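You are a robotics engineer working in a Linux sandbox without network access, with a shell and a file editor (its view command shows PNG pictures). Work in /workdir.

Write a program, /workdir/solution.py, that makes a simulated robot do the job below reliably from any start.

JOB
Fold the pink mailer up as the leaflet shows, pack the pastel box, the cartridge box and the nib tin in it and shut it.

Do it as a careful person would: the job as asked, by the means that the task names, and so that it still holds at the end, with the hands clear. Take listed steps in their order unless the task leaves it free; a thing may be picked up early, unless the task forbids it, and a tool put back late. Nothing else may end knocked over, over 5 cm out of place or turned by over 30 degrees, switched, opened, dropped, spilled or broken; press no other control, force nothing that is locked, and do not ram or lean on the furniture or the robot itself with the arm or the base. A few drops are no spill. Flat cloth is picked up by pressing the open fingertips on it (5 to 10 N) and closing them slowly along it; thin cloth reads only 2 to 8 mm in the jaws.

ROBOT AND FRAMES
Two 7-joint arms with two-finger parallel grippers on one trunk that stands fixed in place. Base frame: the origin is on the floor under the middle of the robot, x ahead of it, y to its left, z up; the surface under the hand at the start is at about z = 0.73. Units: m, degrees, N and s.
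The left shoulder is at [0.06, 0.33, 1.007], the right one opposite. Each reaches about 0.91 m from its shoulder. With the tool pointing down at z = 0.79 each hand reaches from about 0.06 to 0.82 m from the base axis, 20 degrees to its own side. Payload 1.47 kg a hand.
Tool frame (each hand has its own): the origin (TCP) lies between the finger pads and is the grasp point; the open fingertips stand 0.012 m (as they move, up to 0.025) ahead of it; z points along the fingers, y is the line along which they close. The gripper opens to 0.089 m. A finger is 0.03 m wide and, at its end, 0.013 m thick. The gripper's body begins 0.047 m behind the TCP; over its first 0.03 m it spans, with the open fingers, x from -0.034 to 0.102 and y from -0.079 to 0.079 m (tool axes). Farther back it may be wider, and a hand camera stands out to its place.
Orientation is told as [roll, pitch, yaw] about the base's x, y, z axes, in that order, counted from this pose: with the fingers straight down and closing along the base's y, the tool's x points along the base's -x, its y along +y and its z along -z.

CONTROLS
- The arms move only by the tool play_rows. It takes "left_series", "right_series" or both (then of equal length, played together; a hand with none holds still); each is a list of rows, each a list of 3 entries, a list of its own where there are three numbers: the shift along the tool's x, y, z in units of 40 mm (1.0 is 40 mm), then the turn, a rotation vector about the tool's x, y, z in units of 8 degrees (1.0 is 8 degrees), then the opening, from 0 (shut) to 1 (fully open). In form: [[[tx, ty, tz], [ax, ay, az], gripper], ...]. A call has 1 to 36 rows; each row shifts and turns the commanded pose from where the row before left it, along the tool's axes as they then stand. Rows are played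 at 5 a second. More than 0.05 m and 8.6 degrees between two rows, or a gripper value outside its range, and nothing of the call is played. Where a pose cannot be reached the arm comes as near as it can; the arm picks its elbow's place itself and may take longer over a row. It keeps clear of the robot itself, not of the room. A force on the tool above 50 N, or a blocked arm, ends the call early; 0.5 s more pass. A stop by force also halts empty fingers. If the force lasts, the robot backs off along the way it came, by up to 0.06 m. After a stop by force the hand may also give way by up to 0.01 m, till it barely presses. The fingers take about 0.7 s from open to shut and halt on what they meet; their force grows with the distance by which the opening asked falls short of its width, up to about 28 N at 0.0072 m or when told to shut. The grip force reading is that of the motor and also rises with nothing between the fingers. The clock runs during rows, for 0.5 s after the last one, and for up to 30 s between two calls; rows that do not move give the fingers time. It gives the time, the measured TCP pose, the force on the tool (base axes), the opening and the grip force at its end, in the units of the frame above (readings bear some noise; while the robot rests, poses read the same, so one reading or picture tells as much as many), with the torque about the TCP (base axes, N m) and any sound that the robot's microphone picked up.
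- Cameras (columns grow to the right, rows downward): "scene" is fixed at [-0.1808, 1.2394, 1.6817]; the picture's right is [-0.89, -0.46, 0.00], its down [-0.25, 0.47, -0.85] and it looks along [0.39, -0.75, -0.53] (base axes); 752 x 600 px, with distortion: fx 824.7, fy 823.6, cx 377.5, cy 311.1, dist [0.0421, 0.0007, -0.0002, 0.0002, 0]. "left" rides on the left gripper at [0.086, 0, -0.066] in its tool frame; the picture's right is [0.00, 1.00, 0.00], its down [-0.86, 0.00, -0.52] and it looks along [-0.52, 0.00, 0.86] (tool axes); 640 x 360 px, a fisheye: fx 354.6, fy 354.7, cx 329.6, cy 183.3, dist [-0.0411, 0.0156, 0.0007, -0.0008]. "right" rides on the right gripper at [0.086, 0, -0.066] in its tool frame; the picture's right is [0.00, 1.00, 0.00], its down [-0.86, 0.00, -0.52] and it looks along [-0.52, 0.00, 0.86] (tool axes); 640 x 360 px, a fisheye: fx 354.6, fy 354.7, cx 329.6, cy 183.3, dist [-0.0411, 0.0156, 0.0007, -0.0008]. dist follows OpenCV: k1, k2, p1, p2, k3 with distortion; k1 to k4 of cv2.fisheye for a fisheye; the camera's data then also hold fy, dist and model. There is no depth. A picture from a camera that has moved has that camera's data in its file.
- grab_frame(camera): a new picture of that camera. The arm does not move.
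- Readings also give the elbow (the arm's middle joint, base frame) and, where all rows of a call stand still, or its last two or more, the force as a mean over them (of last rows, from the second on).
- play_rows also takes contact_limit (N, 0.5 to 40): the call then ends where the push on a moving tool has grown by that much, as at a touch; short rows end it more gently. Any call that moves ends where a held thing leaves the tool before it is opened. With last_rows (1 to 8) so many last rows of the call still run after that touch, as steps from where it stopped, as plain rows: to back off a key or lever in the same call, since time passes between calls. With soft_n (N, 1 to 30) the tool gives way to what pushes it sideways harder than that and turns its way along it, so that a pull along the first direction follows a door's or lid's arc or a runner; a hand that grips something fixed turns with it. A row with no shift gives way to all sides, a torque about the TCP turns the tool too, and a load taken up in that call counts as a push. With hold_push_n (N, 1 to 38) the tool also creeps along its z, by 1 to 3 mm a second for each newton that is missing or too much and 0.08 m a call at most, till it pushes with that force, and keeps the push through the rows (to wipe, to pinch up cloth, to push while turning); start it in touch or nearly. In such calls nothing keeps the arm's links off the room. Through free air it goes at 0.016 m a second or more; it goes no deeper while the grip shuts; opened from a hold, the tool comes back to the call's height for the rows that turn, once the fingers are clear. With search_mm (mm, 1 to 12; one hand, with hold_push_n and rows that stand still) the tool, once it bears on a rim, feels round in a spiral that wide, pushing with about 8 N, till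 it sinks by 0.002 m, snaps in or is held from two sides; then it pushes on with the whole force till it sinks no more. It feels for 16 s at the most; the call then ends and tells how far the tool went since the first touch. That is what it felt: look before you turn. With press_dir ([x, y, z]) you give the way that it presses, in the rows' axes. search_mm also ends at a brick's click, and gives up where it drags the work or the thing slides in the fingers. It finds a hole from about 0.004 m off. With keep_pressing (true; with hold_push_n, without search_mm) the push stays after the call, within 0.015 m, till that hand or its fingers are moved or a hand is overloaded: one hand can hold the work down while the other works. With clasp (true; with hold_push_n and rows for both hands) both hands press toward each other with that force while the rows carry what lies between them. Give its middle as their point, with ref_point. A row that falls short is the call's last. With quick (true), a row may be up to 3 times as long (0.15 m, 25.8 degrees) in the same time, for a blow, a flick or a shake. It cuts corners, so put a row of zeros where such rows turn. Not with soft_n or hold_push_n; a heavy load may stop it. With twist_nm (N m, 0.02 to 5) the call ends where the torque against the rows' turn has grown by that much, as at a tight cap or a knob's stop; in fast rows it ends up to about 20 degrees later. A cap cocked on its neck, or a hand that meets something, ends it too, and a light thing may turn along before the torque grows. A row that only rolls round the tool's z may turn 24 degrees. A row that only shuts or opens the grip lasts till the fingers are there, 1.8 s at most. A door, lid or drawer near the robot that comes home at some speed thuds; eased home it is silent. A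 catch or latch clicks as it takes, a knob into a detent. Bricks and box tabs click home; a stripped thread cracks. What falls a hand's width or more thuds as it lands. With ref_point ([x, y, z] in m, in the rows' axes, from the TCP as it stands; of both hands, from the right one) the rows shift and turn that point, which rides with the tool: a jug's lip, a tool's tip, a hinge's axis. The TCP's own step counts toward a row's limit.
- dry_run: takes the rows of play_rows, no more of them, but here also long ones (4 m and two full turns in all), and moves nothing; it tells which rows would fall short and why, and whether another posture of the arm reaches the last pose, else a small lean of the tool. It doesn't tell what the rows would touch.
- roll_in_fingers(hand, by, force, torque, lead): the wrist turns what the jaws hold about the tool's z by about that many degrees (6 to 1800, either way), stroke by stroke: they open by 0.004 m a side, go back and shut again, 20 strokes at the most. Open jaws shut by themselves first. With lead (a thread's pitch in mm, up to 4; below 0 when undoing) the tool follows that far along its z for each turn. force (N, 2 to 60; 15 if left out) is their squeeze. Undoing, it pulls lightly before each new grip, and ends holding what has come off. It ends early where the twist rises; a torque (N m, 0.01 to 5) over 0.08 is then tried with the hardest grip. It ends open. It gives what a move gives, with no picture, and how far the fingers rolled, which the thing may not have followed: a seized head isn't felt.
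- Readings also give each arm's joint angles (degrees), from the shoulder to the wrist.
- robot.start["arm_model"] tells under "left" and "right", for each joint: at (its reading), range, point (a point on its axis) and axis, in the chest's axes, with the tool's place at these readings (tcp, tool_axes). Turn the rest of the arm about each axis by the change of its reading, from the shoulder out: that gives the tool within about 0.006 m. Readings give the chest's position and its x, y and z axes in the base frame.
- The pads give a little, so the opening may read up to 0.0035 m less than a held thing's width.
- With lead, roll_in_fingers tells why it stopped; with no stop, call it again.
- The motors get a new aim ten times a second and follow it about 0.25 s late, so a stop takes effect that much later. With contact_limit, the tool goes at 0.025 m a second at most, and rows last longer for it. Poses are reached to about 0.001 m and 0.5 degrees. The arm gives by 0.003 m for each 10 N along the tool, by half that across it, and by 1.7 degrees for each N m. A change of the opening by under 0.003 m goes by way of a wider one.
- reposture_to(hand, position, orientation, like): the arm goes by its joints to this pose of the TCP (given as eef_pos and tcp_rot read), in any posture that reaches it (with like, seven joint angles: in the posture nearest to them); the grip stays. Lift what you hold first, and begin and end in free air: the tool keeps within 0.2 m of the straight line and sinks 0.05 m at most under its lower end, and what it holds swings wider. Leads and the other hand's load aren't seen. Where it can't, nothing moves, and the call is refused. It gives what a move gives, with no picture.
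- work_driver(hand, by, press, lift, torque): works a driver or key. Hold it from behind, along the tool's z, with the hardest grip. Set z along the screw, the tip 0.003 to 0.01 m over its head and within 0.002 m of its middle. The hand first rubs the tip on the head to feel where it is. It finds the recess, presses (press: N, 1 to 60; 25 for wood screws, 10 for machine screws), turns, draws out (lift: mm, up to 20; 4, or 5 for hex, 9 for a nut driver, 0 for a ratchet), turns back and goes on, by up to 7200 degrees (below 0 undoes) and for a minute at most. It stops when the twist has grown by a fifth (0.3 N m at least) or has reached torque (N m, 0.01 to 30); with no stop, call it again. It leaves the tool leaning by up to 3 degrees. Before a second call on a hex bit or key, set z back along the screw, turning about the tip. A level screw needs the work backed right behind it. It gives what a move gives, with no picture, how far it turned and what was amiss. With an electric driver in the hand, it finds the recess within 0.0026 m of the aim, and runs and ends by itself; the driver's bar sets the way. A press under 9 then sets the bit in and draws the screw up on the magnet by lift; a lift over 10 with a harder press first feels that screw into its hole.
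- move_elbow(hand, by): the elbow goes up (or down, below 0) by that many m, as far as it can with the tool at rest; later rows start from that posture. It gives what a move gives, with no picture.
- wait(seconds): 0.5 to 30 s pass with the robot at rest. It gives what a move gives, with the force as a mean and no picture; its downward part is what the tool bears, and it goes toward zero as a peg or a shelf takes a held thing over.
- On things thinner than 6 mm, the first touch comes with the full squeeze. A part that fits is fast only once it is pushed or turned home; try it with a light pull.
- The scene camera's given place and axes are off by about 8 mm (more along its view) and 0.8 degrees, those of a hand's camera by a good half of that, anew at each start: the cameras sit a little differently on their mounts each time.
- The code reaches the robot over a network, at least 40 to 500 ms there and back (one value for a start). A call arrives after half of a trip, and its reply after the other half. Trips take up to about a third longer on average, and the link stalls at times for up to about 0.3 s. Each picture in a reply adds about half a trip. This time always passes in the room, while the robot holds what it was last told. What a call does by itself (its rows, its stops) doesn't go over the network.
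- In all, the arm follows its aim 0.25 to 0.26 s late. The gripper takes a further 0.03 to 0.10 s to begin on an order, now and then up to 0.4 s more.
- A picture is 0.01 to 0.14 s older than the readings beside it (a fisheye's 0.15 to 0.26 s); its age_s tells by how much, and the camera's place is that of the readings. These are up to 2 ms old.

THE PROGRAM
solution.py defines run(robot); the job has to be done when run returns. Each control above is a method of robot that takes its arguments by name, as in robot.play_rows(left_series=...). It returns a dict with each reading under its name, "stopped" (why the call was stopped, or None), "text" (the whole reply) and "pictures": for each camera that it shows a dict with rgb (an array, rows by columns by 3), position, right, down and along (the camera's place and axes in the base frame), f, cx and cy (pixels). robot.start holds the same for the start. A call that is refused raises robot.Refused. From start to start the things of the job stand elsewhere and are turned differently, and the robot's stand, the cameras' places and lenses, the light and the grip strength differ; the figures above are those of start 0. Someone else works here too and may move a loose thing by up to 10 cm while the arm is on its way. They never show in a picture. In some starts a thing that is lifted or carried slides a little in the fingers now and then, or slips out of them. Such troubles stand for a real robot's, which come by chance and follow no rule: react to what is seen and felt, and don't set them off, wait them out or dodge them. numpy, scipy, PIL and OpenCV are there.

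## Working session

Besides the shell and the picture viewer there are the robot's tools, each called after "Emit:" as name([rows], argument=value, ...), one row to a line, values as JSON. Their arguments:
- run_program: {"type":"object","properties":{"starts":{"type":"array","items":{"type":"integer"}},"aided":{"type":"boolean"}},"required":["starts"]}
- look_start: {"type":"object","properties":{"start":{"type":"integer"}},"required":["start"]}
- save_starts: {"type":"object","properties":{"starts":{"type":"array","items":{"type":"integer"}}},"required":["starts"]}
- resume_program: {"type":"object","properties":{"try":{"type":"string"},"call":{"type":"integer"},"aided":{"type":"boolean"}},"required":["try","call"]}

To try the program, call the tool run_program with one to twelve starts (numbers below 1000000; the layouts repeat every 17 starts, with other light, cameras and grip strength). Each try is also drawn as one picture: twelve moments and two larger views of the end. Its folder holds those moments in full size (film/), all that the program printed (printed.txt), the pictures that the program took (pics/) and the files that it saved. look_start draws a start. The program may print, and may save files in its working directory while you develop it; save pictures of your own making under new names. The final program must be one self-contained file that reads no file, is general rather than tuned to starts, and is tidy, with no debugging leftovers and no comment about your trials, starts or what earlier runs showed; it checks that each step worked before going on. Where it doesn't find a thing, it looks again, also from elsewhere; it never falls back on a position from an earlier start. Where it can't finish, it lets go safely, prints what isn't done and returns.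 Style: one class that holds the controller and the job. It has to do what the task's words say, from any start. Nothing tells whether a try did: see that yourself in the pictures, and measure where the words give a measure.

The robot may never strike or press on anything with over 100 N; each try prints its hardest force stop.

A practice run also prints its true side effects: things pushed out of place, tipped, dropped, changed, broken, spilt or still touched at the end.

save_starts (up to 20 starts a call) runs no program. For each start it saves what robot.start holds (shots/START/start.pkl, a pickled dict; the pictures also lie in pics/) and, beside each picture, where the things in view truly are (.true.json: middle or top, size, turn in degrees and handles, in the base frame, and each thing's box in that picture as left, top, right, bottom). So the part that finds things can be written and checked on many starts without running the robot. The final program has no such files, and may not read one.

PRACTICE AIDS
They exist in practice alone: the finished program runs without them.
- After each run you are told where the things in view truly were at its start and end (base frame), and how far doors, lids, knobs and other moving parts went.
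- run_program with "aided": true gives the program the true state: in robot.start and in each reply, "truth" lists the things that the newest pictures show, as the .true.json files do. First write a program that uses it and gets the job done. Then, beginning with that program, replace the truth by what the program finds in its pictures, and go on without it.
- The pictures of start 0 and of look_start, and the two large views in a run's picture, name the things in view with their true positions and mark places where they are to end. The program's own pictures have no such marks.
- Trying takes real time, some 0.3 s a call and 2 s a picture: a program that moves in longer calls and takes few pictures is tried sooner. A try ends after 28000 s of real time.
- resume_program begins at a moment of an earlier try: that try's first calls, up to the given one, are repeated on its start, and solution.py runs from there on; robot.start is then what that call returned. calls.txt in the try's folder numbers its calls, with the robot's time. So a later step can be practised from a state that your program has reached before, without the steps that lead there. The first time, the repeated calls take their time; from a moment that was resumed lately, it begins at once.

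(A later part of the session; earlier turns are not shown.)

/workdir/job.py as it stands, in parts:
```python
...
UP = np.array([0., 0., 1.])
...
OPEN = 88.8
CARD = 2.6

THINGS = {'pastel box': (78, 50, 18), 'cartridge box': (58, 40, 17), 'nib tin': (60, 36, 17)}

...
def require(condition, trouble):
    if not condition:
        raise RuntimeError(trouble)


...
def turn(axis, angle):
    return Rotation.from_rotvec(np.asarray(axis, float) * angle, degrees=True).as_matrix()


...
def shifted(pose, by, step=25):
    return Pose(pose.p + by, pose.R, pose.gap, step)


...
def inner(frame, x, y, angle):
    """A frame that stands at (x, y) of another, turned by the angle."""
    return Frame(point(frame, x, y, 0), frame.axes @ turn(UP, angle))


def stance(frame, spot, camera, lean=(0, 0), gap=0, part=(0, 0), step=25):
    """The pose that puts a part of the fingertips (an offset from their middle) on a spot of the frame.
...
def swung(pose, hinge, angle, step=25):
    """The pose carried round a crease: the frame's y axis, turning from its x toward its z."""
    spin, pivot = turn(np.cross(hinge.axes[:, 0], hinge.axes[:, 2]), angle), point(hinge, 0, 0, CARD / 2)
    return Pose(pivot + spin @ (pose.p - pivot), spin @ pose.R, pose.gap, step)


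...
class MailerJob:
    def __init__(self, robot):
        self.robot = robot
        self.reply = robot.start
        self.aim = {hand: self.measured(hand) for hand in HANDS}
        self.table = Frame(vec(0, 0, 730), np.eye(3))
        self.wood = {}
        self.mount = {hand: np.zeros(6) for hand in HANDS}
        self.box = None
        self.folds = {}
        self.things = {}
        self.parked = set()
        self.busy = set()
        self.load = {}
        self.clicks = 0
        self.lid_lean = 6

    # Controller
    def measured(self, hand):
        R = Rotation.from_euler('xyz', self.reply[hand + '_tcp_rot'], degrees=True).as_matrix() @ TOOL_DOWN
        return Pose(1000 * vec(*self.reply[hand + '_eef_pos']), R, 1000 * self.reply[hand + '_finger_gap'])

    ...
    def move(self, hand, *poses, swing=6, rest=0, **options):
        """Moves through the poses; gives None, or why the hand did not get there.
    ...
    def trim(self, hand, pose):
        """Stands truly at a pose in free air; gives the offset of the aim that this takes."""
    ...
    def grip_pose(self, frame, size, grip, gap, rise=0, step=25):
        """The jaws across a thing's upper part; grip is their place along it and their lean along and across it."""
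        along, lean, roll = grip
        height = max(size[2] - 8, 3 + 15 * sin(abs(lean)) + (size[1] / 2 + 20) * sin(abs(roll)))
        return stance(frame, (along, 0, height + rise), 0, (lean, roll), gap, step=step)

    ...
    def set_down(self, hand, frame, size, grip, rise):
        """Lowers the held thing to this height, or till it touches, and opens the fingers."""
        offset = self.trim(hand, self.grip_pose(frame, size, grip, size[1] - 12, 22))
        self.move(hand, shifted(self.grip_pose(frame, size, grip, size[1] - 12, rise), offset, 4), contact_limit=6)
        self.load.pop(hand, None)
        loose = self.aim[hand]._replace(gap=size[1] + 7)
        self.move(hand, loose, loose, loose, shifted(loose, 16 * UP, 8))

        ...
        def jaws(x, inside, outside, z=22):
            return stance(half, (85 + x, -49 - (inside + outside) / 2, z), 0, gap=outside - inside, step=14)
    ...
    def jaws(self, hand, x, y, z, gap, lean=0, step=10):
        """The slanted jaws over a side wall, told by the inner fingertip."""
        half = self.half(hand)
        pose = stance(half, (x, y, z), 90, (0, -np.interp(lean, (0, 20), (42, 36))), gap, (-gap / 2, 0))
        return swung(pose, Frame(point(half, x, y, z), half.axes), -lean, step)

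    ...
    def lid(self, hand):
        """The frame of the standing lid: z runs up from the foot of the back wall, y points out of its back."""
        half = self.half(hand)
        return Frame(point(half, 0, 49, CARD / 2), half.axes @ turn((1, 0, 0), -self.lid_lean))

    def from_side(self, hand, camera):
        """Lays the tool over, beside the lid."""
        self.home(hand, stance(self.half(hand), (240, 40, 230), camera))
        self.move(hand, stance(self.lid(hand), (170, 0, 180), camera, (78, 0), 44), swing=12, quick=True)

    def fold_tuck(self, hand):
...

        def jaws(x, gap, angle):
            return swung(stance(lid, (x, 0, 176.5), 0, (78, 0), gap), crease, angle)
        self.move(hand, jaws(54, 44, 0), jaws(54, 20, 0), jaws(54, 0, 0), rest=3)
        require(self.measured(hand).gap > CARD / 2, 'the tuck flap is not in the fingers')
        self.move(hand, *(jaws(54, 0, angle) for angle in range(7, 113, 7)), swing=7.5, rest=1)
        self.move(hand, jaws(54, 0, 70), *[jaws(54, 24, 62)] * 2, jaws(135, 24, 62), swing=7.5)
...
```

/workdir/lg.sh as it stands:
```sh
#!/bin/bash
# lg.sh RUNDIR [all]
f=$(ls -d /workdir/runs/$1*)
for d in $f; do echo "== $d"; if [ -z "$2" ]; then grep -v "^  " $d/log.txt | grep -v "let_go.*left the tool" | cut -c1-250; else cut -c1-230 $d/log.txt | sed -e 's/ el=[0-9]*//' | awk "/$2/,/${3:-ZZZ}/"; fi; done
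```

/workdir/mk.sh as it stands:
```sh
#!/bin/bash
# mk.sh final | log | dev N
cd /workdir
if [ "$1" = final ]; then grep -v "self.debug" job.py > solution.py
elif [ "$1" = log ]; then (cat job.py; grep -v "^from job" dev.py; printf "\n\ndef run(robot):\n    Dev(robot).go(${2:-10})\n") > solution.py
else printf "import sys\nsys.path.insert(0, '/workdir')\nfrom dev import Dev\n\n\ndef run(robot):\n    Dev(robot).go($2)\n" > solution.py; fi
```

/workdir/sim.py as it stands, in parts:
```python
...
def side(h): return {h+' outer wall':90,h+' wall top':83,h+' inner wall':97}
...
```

View /workdir/v/b.png

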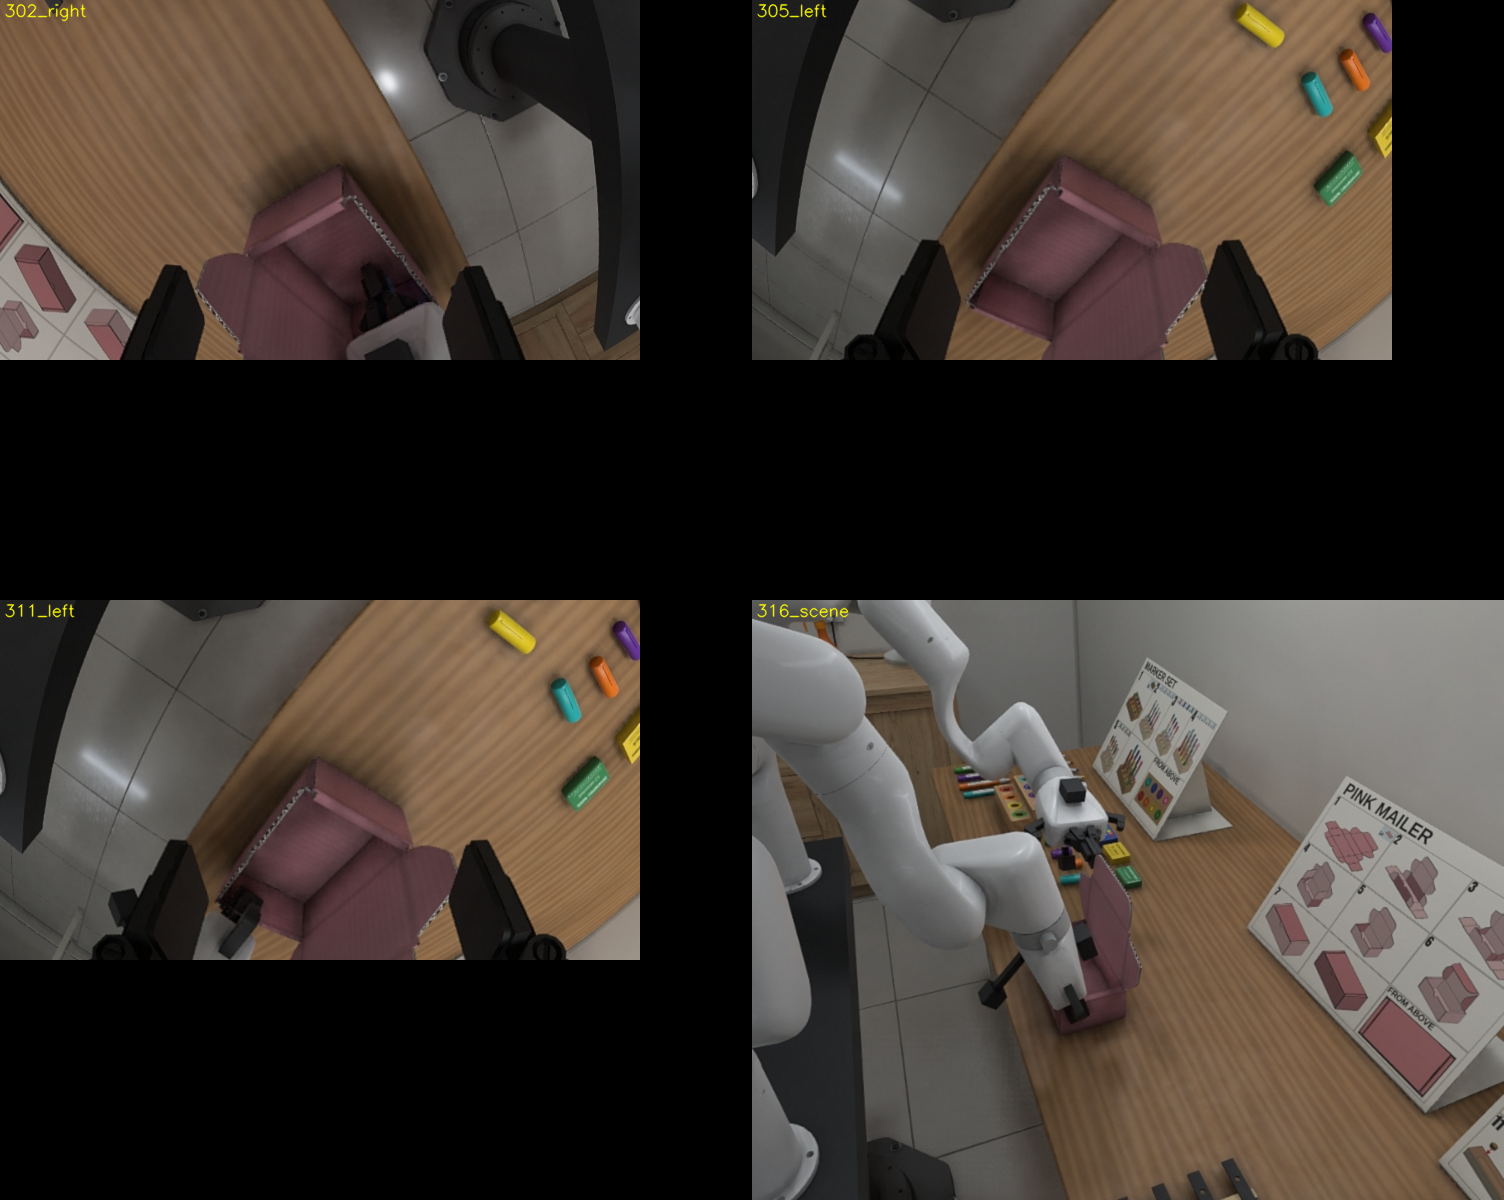

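```bash
cd /workdir; ./lg.sh 131_start62 'MARK after fold_lid_flaps' 'MARK after pack' | grep -v "fly:402\|hold:\|trim:" | cut -c1-190 | sed -e 's/ q=\[[^]]*\]//' | tail -62; python t6.py 129 2>/dev/null | cut -c1-200 | head -70
```

```text
== /workdir/runs/131_start62
MARK after fold_lid_flaps [] call 317 t 838.1 wall 853
SEE 319 l steady_box:1344<pack_thing:1351 [469.4 -82.3 -86.8] err None q=0.94/0.3 fw=84/ bw=86/ l=-2/ t=53/ rfe=94/ rbe=85/ row=86/ rwt=87/ riw=97/ rwi=87/ lfe=93/ lbe=82/ low=88/ lwt=83/ li
SEE 325 l steady_box:1346<pack_thing:1351 [470.2 -83.1 -86.9] err None q=0.93/0.3 fw=84/ bw=87/ l=-1/ t=56/ rfe=95/ rbe=85/ row=87/ rwt=85/ riw=97/ rwi=93/ lfe=94/ lbe=86/ low=88/ lwt=82/ li
THING 327 pastel box pick:727<pack_thing:1354 [678.1 324.2  89.7] 0.97 None
  328 l t=862 pick:733<pack_thing:1354 tip=[-415.1  230.3   30.4] err=[-0.5 -0.1  0.5] F=[ 0.3  0.4 -0.5] gap=71.6 oF=[ 0.7 -4.1 23.1]
!  329 left pick:734<pack_thing:1354 stopped in row 4 (left hand): the force on the tool changed by as much as was asked; the commanded pose now lies on the row's line, as far along as the t
  329 l t=864 pick:734<pack_thing:1354 tip=[-414.9  234.3   20. ] err=[0. 0. 0.] F=[-0.3 -1.1  1. ] gap=71.6 oF=[ 1.8 -0.2  3.2]
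  330 r t=866 pick:734<pack_thing:1354 tip=[96.   1.4 54. ] err=[-0.4  4.5 12. ] F=[ 1.3 -2.7 26.4] gap=58.6 oF=[-0.  -0.9  1.7]
  331 l t=868 pick:740<pack_thing:1354 tip=[-415.5  233.3   79.2] err=[-0.5 -0.9 -0.8] F=[ 1.1  0.2 -0.4] gap=71.6 oF=[ 1.1 -3.  26.2]
THING 333 pastel box pick:727<pack_thing:1354 [741.5 367.2  90.3] 0.97 None
THING 335 pastel box pick:727<pack_thing:1354 [738.2 371.3  90.7] 0.97 None
  336 l t=879 pick:733<pack_thing:1354 tip=[-420.2  291.8   28.7] err=[ 0.3  0.7 -1.1] F=[-0.   1.  -0.3] gap=71.4 oF=[ 0.6 -4.  26. ]
  337 l t=881 pick:734<pack_thing:1354 tip=[-419.8  291.4   10.1] err=[0.5 0.3 0.3] F=[-0.5 -0.7  1.3] gap=71.4 oF=[ 1.  -2.4 26.1]
  338 l t=883 pick:735<pack_thing:1354 tip=[-420.   291.1   10.3] err=[ 0.   0.1 -1.1] F=[ 0.1 -0.4 -0.8] gap=50.0 oF=[ 1.1 -3.1 26. ]
  339 l t=884 pick:737<pack_thing:1354 tip=[-420.1  291.3   50.2] err=[-0.1  0.3 -1.2] F=[ 0.4  1.  -0.3] gap=50.0 oF=[ 0.4 -3.1 25.5]
  341 l t=891 stow:785<pack_thing:1356 tip=[-13.6 -15.4  37.3] err=[0.3 1.  1.3] F=[ 0.5  0.9 -0.2] gap=50.0 oF=[ 1.3 -2.2 24.8]
  344 l t=896 set_down:746<stow:786 tip=[-13.8 -16.1  14.6] err=[-0.1  1.3  1.3] F=[ 0.  -1.  -0.6] gap=50.0 oF=[ 0.5 -2.1 23.4]
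  345 l t=898 set_down:749<stow:786 tip=[-14.4 -16.   32.1] err=[-0.7  1.6  1.5] F=[-0.1  0.6  0.5] gap=57.3 oF=[-0.5 -2.4 23.9]
  346 l t=899 leave_box:792<stow:787 tip=[-14.2 -78.6 111.2] err=[-0.5  1.5  1.1] F=[ 0.3 -0.7 -0.4] gap=57.3 oF=[ 0.9 -2.1 23. ]
THING 348 pastel box packed_at:799<pack_thing:1357 [471.8 -67.6   3.5] 0.92 None
  350 l t=908 shove:813<pack_aside:1371 tip=[22.7 -0.9 41.8] err=[0.6 0.3 3.1] F=[-1.2 -1.   2.6] gap=0.1 oF=[ 0.5 -1.8 24. ]
  353 l t=914 shove:815<pack_aside:1371 tip=[-3.5 -1.2 16.1] err=[1.  0.3 2.6] F=[ 2.1 -0.4  2.7] gap=0.1 oF=[ 0.7 -2.6 23.5]
  354 l t=915 shove:816<pack_aside:1371 tip=[-0.5 -0.8 31.1] err=[-0.1  0.8  1.6] F=[-0.8 -0.5  0.2] gap=0.1 oF=[ 1.5 -2.4 24.2]
  355 l t=917 leave_box:792<shove:817 tip=[ -0.4 -79.2 112.4] err=[0.  0.8 2.4] F=[-0.1 -0.6 -1.4] gap=0.1 oF=[ 1.3 -1.2 24.6]
THING 357 pastel box packed_at:799<pack_aside:1372 [473.2 -40.3   2.1] 0.94 None
THING 359 nib tin pick:727<pack_thing:1354 [693.8 145.4  90.1] 0.92 None
  360 l t=928 pick:733<pack_thing:1354 tip=[-226.8  236.    27.9] err=[-0.5  0.1 -1.2] F=[-0.1  0.8  0. ] gap=58.1 oF=[ 0.9 -2.3 23. ]
  361 l t=930 pick:734<pack_thing:1354 tip=[-225.6  236.4    8.4] err=[ 0.6  0.5 -0.7] F=[-0.4 -0.1  0.6] gap=58.1 oF=[ 1.1 -1.1 23.3]
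  362 l t=931 pick:735<pack_thing:1354 tip=[-225.6  236.4    8.8] err=[ 0.8  0.6 -0.9] F=[-0.1  0.1 -0.4] gap=36.2 oF=[ 0.9 -1.1 23.1]
  363 l t=933 pick:737<pack_thing:1354 tip=[-226.2  236.6   49.1] err=[ 0.2  0.7 -0.6] F=[0.2 0.6 0.4] gap=36.2 oF=[ 1.5 -1.6 23.5]
  365 l t=942 stow:785<pack_thing:1356 tip=[ 24.9 -11.6  35.3] err=[0.8 0.7 1.1] F=[ 0.5  0.5 -0.7] gap=36.2 oF=[ 0.4 -1.1 22.6]
  368 l t=946 set_down:746<stow:786 tip=[ 24.2 -12.1  12.9] err=[0.1 1.2 1.5] F=[ 0.8 -0.4 -1.3] gap=36.2 oF=[ 1.5 -0.4 22.8]
  369 l t=948 set_down:749<stow:786 tip=[ 23.8 -11.9  30.1] err=[-0.2  1.4  2. ] F=[-0.  -0.5  0.2] gap=42.6 oF=[ 0.7 -1.1 23.1]
  370 l t=950 leave_box:792<stow:787 tip=[ 23.9 -78.4 111.4] err=[-0.2  1.7  1.4] F=[-0.7 -0.4  0.7] gap=42.6 oF=[ 2.  -0.9 23.2]
THING 372 nib tin packed_at:799<pack_thing:1357 [ 468.7 -106.1    0. ] 0.86 None
  374 l t=958 shove:813<pack_aside:1371 tip=[-8.7 -4.2 39.2] err=[-0.   2.   1.5] F=[ 0.7 -0.1 -0.5] gap=0.1 oF=[ 1.3 -0.8 22.9]
  377 l t=964 shove:815<pack_aside:1371 tip=[17.  -5.3 14.8] err=[-0.2  1.3  1.8] F=[ 0.5  0.2 -0.4] gap=0.1 oF=[ 1.6 -1.5 22.6]
  378 l t=966 shove:816<pack_aside:1371 tip=[13.7 -5.5 30.1] err=[0.5 1.2 1.1] F=[0.5 0.7 0.1] gap=0.1 oF=[ 0.7 -0.8 21.9]
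  379 l t=968 leave_box:792<shove:817 tip=[ 13.6 -79.2 111.1] err=[0.4 0.9 1.1] F=[ 0.4 -0.9  0.3] gap=0.1 oF=[ 0.5 -0.3 22.2]
THING 381 nib tin packed_at:799<pack_aside:1372 [ 472.8 -128.9   -2.5] 0.84 None
  383 l t=976 shove:813<pack_aside:1371 tip=[13.8 -2.2 39.1] err=[0.8 1.1 1.4] F=[ 0.3 -0.   0.8] gap=0.0 oF=[ 1.  -0.9 21.6]
  386 l t=981 shove:815<pack_aside:1371 tip=[17.2 -3.6 14.8] err=[0.4 0.7 2.4] F=[ 0.4 -0.9  0.3] gap=0.0 oF=[-0.8 -0.5 22.1]
  387 l t=983 shove:816<pack_aside:1371 tip=[13.3 -2.7 29.7] err=[0.4 1.5 1.3] F=[-0.  -0.2 -0.2] gap=0.0 oF=[ 0.4 -0.1 21.2]
  388 l t=985 leave_box:792<shove:817 tip=[ 12.9 -78.4 111.6] err=[-0.1  1.7  1.6] F=[-0.4  0.3  0.2] gap=0.0 oF=[ 1.3 -0.2 21.7]
THING 390 nib tin packed_at:799<pack_aside:1372 [ 473.6 -130.2   -2.6] 0.83 None
THING 392 cartridge box pick:727<pack_thing:1354 [682.7 241.   90. ] 0.96 None
  393 l t=995 pick:733<pack_thing:1354 tip=[-321.6  229.7   28. ] err=[-0.4 -0.3 -1. ] F=[ 0.4 -0.1  0.3] gap=61.8 oF=[ 0.7 -1.7 21.9]
  394 l t=997 pick:734<pack_thing:1354 tip=[-320.8  230.1    9. ] err=[0.4 0.  0. ] F=[0.7 0.2 0.1] gap=61.8 oF=[ 1.3 -0.5 22.2]
  395 l t=999 pick:735<pack_thing:1354 tip=[-321.1  229.7    9.7] err=[ 0.3 -0.4 -0.1] F=[ 0.1  0.2 -0. ] gap=39.1 oF=[ 1.  -0.5 21.5]
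  396 l t=1000 pick:737<pack_thing:1354 tip=[-321.2  230.2   50. ] err=[0.3 0.1 0.2] F=[-0.4  0.2 -0.3] gap=39.1 oF=[ 1.1 -0.7 22. ]
  398 l t=1009 stow:785<pack_thing:1356 tip=[  5.6 -12.   36.6] err=[0.9 0.3 2.2] F=[ 0.2 -1.1 -0.6] gap=39.1 oF=[-0.  -0.2 22.6]
!  401 left set_down:746<stow:786 stopped in row 3 (left hand): the force on the tool changed by as much as was asked; the commanded pose now lies on the row's line, as far along as the tool
  401 l t=1013 set_down:746<stow:786 tip=[  4.9 -11.5  28.5] err=[0. 0. 0.] F=[0.1 0.3 0.3] gap=39.1 oF=[0.1 1.2 2.5]
  402 r t=1015 set_down:746<stow:786 tip=[96.7  3.4 53.1] err=[ 0.4  6.  11.1] F=[ 0.3  0.6 21.9] gap=58.2 oF=[-0.  -0.1  0.4]
  403 l t=1017 set_down:749<stow:786 tip=[  4.9 -11.7  44.8] err=[-0.2  0.1 -0.7] F=[0.1 0.2 0.6] gap=47.3 oF=[ 0.9  1.7 21.1]
  404 l t=1019 leave_box:792<stow:787 tip=[  3.5 -80.4 109.1] err=[-1.6 -0.2 -0.9] F=[ 0.3  0.1 -0.4] gap=47.3 oF=[ 0.4  1.7 21.6]
THING 406 cartridge box packed_at:799<pack_thing:1357 [470.8 -89.6   0.7] 0.91 None
MARK after pack [] call 407 t 1023.5 wall 1096
runs/129_start41
  pastel    true -15.5 0.0 yaw -0.1 z 742 tilt 0 | seen -14.9 2.5 yaw 0.1 like 0.93
    finger -10.6  -5.1  15.3 err=[-1.   0.1 -0.4] F=[-0.7 -0.8  0.3]
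  pastel    true -48.5 0.1 yaw 0.9 z 742 tilt 0 | seen -48.8 2.1 yaw 4.1 like 0.89
  cartridge true 23.2 -2.3 yaw -0.8 z 741 tilt 0 | seen 23.5 -0.1 yaw 0.2 like 0.94
    finger 17.7 -5.1 14.6 err=[0.5 0.3 1.3] F=[-0.5  0.7  0.7]
  cartridge true 50.2 -1.7 yaw 1.2 z 741 tilt 0 | seen 51.0 0.4 yaw 0.1 like 0.87
  nib       true 5.2 -6.0 yaw 0.3 z 741 tilt 0 | seen 5.2 -1.7 yaw 0.5 like 0.87
   PEEK 428 end [494.9 -23.  -88.9] tilt 0 fw=91 bw=91 l=76 t=101 rwt=83 riw=96 rwi=94 lfe=89 low=90 lwt=79 lwi=94
runs/129_start44
  pastel    true -14.2 -4.2 yaw -0.2 z 742 tilt 0 | seen -14.4 -1.8 yaw 0.5 like 0.93
    finger -9.2 -5.4 15.1 err=[0.1 1.1 0.5] F=[ 1.6 -0.4  1.3]
  pastel    true -46.2 -3.4 yaw 2.8 z 742 tilt 0 | seen -47.1 -3.2 yaw 5.4 like 0.94
  cartridge true 22.8 -3.3 yaw -0.2 z 741 tilt 0 | seen 22.7 -1.6 yaw -0.5 like 0.95
    finger 15.5 -0.7 22.7 err=[-1.6  4.4  8. ] F=[-5.8 -1.5 11.7]
  cartridge true 35.9 -1.0 yaw 0.8 z 741 tilt 0 | seen 37.1 0.9 yaw 0.1 like 0.94
    finger 17.1 -2.6 22.3 err=[0.  2.6 7.6] F=[-6.7 -0.7 12.7]
  cartridge true 42.1 1.6 yaw 0.8 z 741 tilt 0 | seen 43.0 3.6 yaw -0.3 like 0.94
    finger 19.9 -3.8 21.5 err=[2.9 1.4 6.8] F=[-2.  -0.7  7.2]
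  cartridge true 49.2 3.2 yaw 1.8 z 741 tilt 0 | seen 49.8 5.5 yaw 0.3 like 0.88
  nib       true 6.4 -6.5 yaw 0.8 z 741 tilt 0 | seen 6.0 -2.7 yaw 2.1 like 0.89
   PEEK 417 end [ 486.1 -131.9  -85.9] tilt 0 fw=89 bw=91 l=91 t=88 rwt=81 rwi=94 lfe=89 low=90 lwt=77 liw=102 lwi=94
runs/129_start45
  pastel    true -13.0 -2.2 yaw 0.1 z 742 tilt 0 | seen -13.6 0.6 yaw 0.1 like 0.94
    finger -9.8 -4.5 15.4 err=[-0.2  0.7 -0.3] F=[ 0.2 -0.2  0. ]
  pastel    true -47.0 -0.8 yaw 4.1 z 742 tilt 0 | seen -48.3 1.7 yaw 5.8 like 0.90
  cartridge true 23.3 -3.7 yaw -0.2 z 741 tilt 0 | seen 22.7 -1.4 yaw -0.6 like 0.95
    finger 17.6 -4.8 14.3 err=[ 1.1  0.6 -0.5] F=[ 0.3 -0.1  0.8]
  cartridge true 49.4 -4.3 yaw -2.2 z 741 tilt 0 | seen 49.9 -1.7 yaw -4.0 like 0.89
  nib       true 3.2 -5.0 yaw -0.9 z 741 tilt 0 | seen 4.2 -1.2 yaw -0.8 like 0.85
   PEEK 427 end [465. -83. -90.] tilt 0 fw=89 bw=91 l=91 t=88 rwt=79 rwi=94 lfe=89 low=90 lwt=80 liw=99 lwi=94
runs/129_start46
  pastel    true -13.7 0.5 yaw -0.1 z 742 tilt 0 | seen -14.6 4.6 yaw 0.7 like 0.90
    finger -10.   -6.6  16.3 err=[-0.8 -0.1  0.2] F=[ 0.1  0.  -0.3]
  pastel    true -47.8 0.4 yaw -2.1 z 742 tilt 0 | seen -48.3 3.6 yaw -0.2 like 0.88
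  cartridge true 22.8 -2.4 yaw 0.2 z 741 tilt 0 | seen 22.7 1.5 yaw -0.8 like 0.93
    finger 16.  -2.7 22.8 err=[-2.3  3.2  8.4] F=[-6.3 -0.3 12.1]
  cartridge true 36.7 -0.1 yaw 0.2 z 741 tilt 0 | seen 36.1 3.3 yaw -1.9 like 0.91
    finger 16.7 -4.8 15.5 err=[-0.2  0.6  0.8] F=[-1.3  0.6  1.1]
  cartridge true 48.7 1.1 yaw 1.2 z 741 tilt 0 | seen 48.6 3.7 yaw -3.2 like 0.80
  nib       true 1.1 -5.9 yaw 0.2 z 741 tilt 0 | seen 1.3 -2.2 yaw 1.0 like 0.87
   PEEK 420 end [ 485.9 -126.5  -89.6] tilt 0 fw=91 bw=91 l=76 t=101 rwt=80 riw=99 rwi=94 lfe=89 low=90 lwt=78 lwi=94
runs/129_start47
  pastel    true -14.2 -2.3 yaw -0.2 z 742 tilt 0 | seen -13.5 -1.5 yaw 0.5 like 0.95
    finger -10.2  -6.8  15.7 err=[-0.7 -1.5 -0. ] F=[ 0.5 -0.9  0.5]
  pastel    true -48.2 -1.8 yaw 4.8 z 742 tilt 0 | seen -48.4 -1.2 yaw 6.9 like 0.94
  cartridge true 22.2 -4.7 yaw 0.2 z 741 tilt 0 | seen 22.1 -2.8 yaw 1.0 like 0.94
    finger 15.6 -2.8 24.2 err=[-2.   3.  10.3] F=[-9.9 -2.1 21. ]
  cartridge true 36.1 -1.2 yaw 4.2 z 741 tilt 0 | seen 36.4 1.0 yaw 3.3 like 0.93
    finger 19.3 -3.8 23.8 err=[2.1 1.5 9.1] F=[-2.6 -1.1 13.8]
  cartridge true 39.0 -0.1 yaw 7.2 z 741 tilt 0 | seen 40.4 1.6 yaw 4.6 like 0.91
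    finger 17.4 -5.2 23.7 err=[0.5 0.4 7.8] F=[-4.4 -1.2 14.7]
  cartridge true 42.0 0.0 yaw 6.2 z 741 tilt 0 | seen 43.3 1.9 yaw 3.6 like 0.90
    finger 18.7 -3.7 23.7 err=[ 0.8 -0.1  9. ] F=[-6.  -2.7 16.6]
  cartridge true 42.0 0.0 yaw 6.2 z 741 tilt 0 | seen 43.4 2.4 yaw 3.9 like 0.91
runs/129_start48
  pastel    true -13.9 2.7 yaw -0.1 z 742 tilt 0 | seen -14.4 5.4 yaw 0.6 like 0.91
    finger -11.2  -7.5  16.7 err=[-0.8 -1.2  0.9] F=[-0.1  0.4 -0.5]
  pastel    true -48.0 4.1 yaw -3.1 z 742 tilt 0 | seen -48.6 5.6 yaw 0.5 like 0.90
  cartridge true 20.3 -2.8 yaw -0.2 z 741 tilt 0 | seen 21.0 0.5 yaw -1.0 like 0.94
    finger 17.4 -6.2 16.  err=[ 0.3 -0.9  1.3] F=[-0.4 -0.6  0.2]
  cartridge true 48.3 -2.4 yaw 0.8 z 741 tilt 0 | seen 49.7 1.1 yaw -2.2 like 0.83
  nib       true 1.2 -5.1 yaw -0.3 z 741 tilt 0 | seen 2.1 0.2 yaw 0.0 like 0.86
   PEEK 413 end [493.8 -81.  -90.4] tilt 0 fw=91 bw=91 l=76 t=101 rwt=82 rwi=95 lfe=89 low=90 lwt=80 liw=99 lwi=95
runs/129_start49
  pastel    true -408.0 137.8 yaw -87.3 z 739 tilt 0 | seen -402.9 147.8 yaw 50.3 like 0.61
  pastel    true -14.8 1.4 yaw -0.3 z 742 tilt 0 | seen -14.4 4.6 yaw -0.1 like 0.92
    finger -9.7 -4.5 16.7 err=[-0.6  1.1 -0.8] F=[ 0.3  0.3 -0.4]
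  pastel    true -46.9 6.4 yaw -9.3 z 742 tilt 0 | seen -48.4 9.3 yaw -8.4 like 0.88
  cartridge true 21.0 -2.4 yaw -0.8 z 741 tilt 0 | seen 22.7 -0.9 yaw -0.2 like 0.95
```

```bash
cd /workdir; python - <<'E'
s=open('job.py').read()
def rep(a,b):
    global s
    assert s.count(a)==1,(s.count(a),a); s=s.replace(a,b)
rep('''        """Lowers the held thing to this height, or till it touches, and opens the fingers."""
        offset = self.trim(hand, self.grip_pose(frame, size, grip, size[1] - 12, 22))
        self.move(hand, shifted(self.grip_pose(frame, size, grip, size[1] - 12, rise), offset, 4), contact_limit=6)
''','''        """Lowers the held thing to this height and opens the fingers; where it meets a neighbour, it feels to either side."""
        def held(aside, rise):
            return self.grip_pose(inner(frame, 0, aside, 0), size, grip, size[1] - 12, rise)
        offset = self.trim(hand, held(0, 22))
        for aside in (0, -2.5, 2.5, -5, 5):
            if aside:
                self.move(hand, shifted(self.aim[hand], 4 * UP, 4), shifted(held(aside, 22), offset, 4), rest=1)
            if not self.move(hand, shifted(held(aside, rise), offset, 4), contact_limit=6) or rise < 10:
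                break
''')
rep('''        self.clicks = 0
        self.lid_lean = 6
''','''        self.clicks = 0
''')
rep('''turn((1, 0, 0), -self.lid_lean))''','''turn((1, 0, 0), -LID_LEAN))''')
rep('''CARD = 2.6
''','''CARD = 2.6
LID_LEAN = 6
''')
rep('''(170, 0, 180), camera, (78, 0), 44)''','''(170, -8, 180), camera, (78, 0), 44)''')
rep('''        def jaws(x, gap, angle):
            return swung(stance(lid, (x, 0, 176.5), 0, (78, 0), gap), crease, angle)
        self.move(hand, jaws(54, 44, 0), jaws(54, 20, 0), jaws(54, 0, 0), rest=3)
        require(self.measured(hand).gap > CARD / 2, 'the tuck flap is not in the fingers')
''','''        def jaws(x, gap, angle, y=0):
            return swung(stance(lid, (x, y, 176.5), 0, (78, 0), gap), crease, angle)
        for y in (-9, -30, 12):
            self.move(hand, jaws(130, 76, 0, y), jaws(100, 76, 0, y), jaws(54, 76, 0, y), jaws(54, 48, 0, y), jaws(54, 20, 0, y / 2),
                      jaws(54, 0, 0), rest=4)
            if self.measured(hand).gap > CARD / 2:
                break
            self.move(hand, jaws(130, 0, 0))
        require(self.measured(hand).gap > CARD / 2, 'the tuck flap is not in the fingers')
''')
open('job.py','w').write(s)
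E
grep -n lid_lean *.py | grep -v job_v | head; ./mk.sh log; python -c "import solution"
```

```text
sim.py:40:        s.table=Frame(vec(0,0,730),np.eye(3)); s.box=inner(s.table,x,y,-90); s.folds=dict(folds); s.busy=set(); s.clicks=0; s.lid_lean=90-folds.get('back wall',90)
solution.py:294:        self.lid_lean = 6
solution.py:1159:        return Frame(point(half, 0, 49, CARD / 2), half.axes @ turn((1, 0, 0), -self.lid_lean))
```

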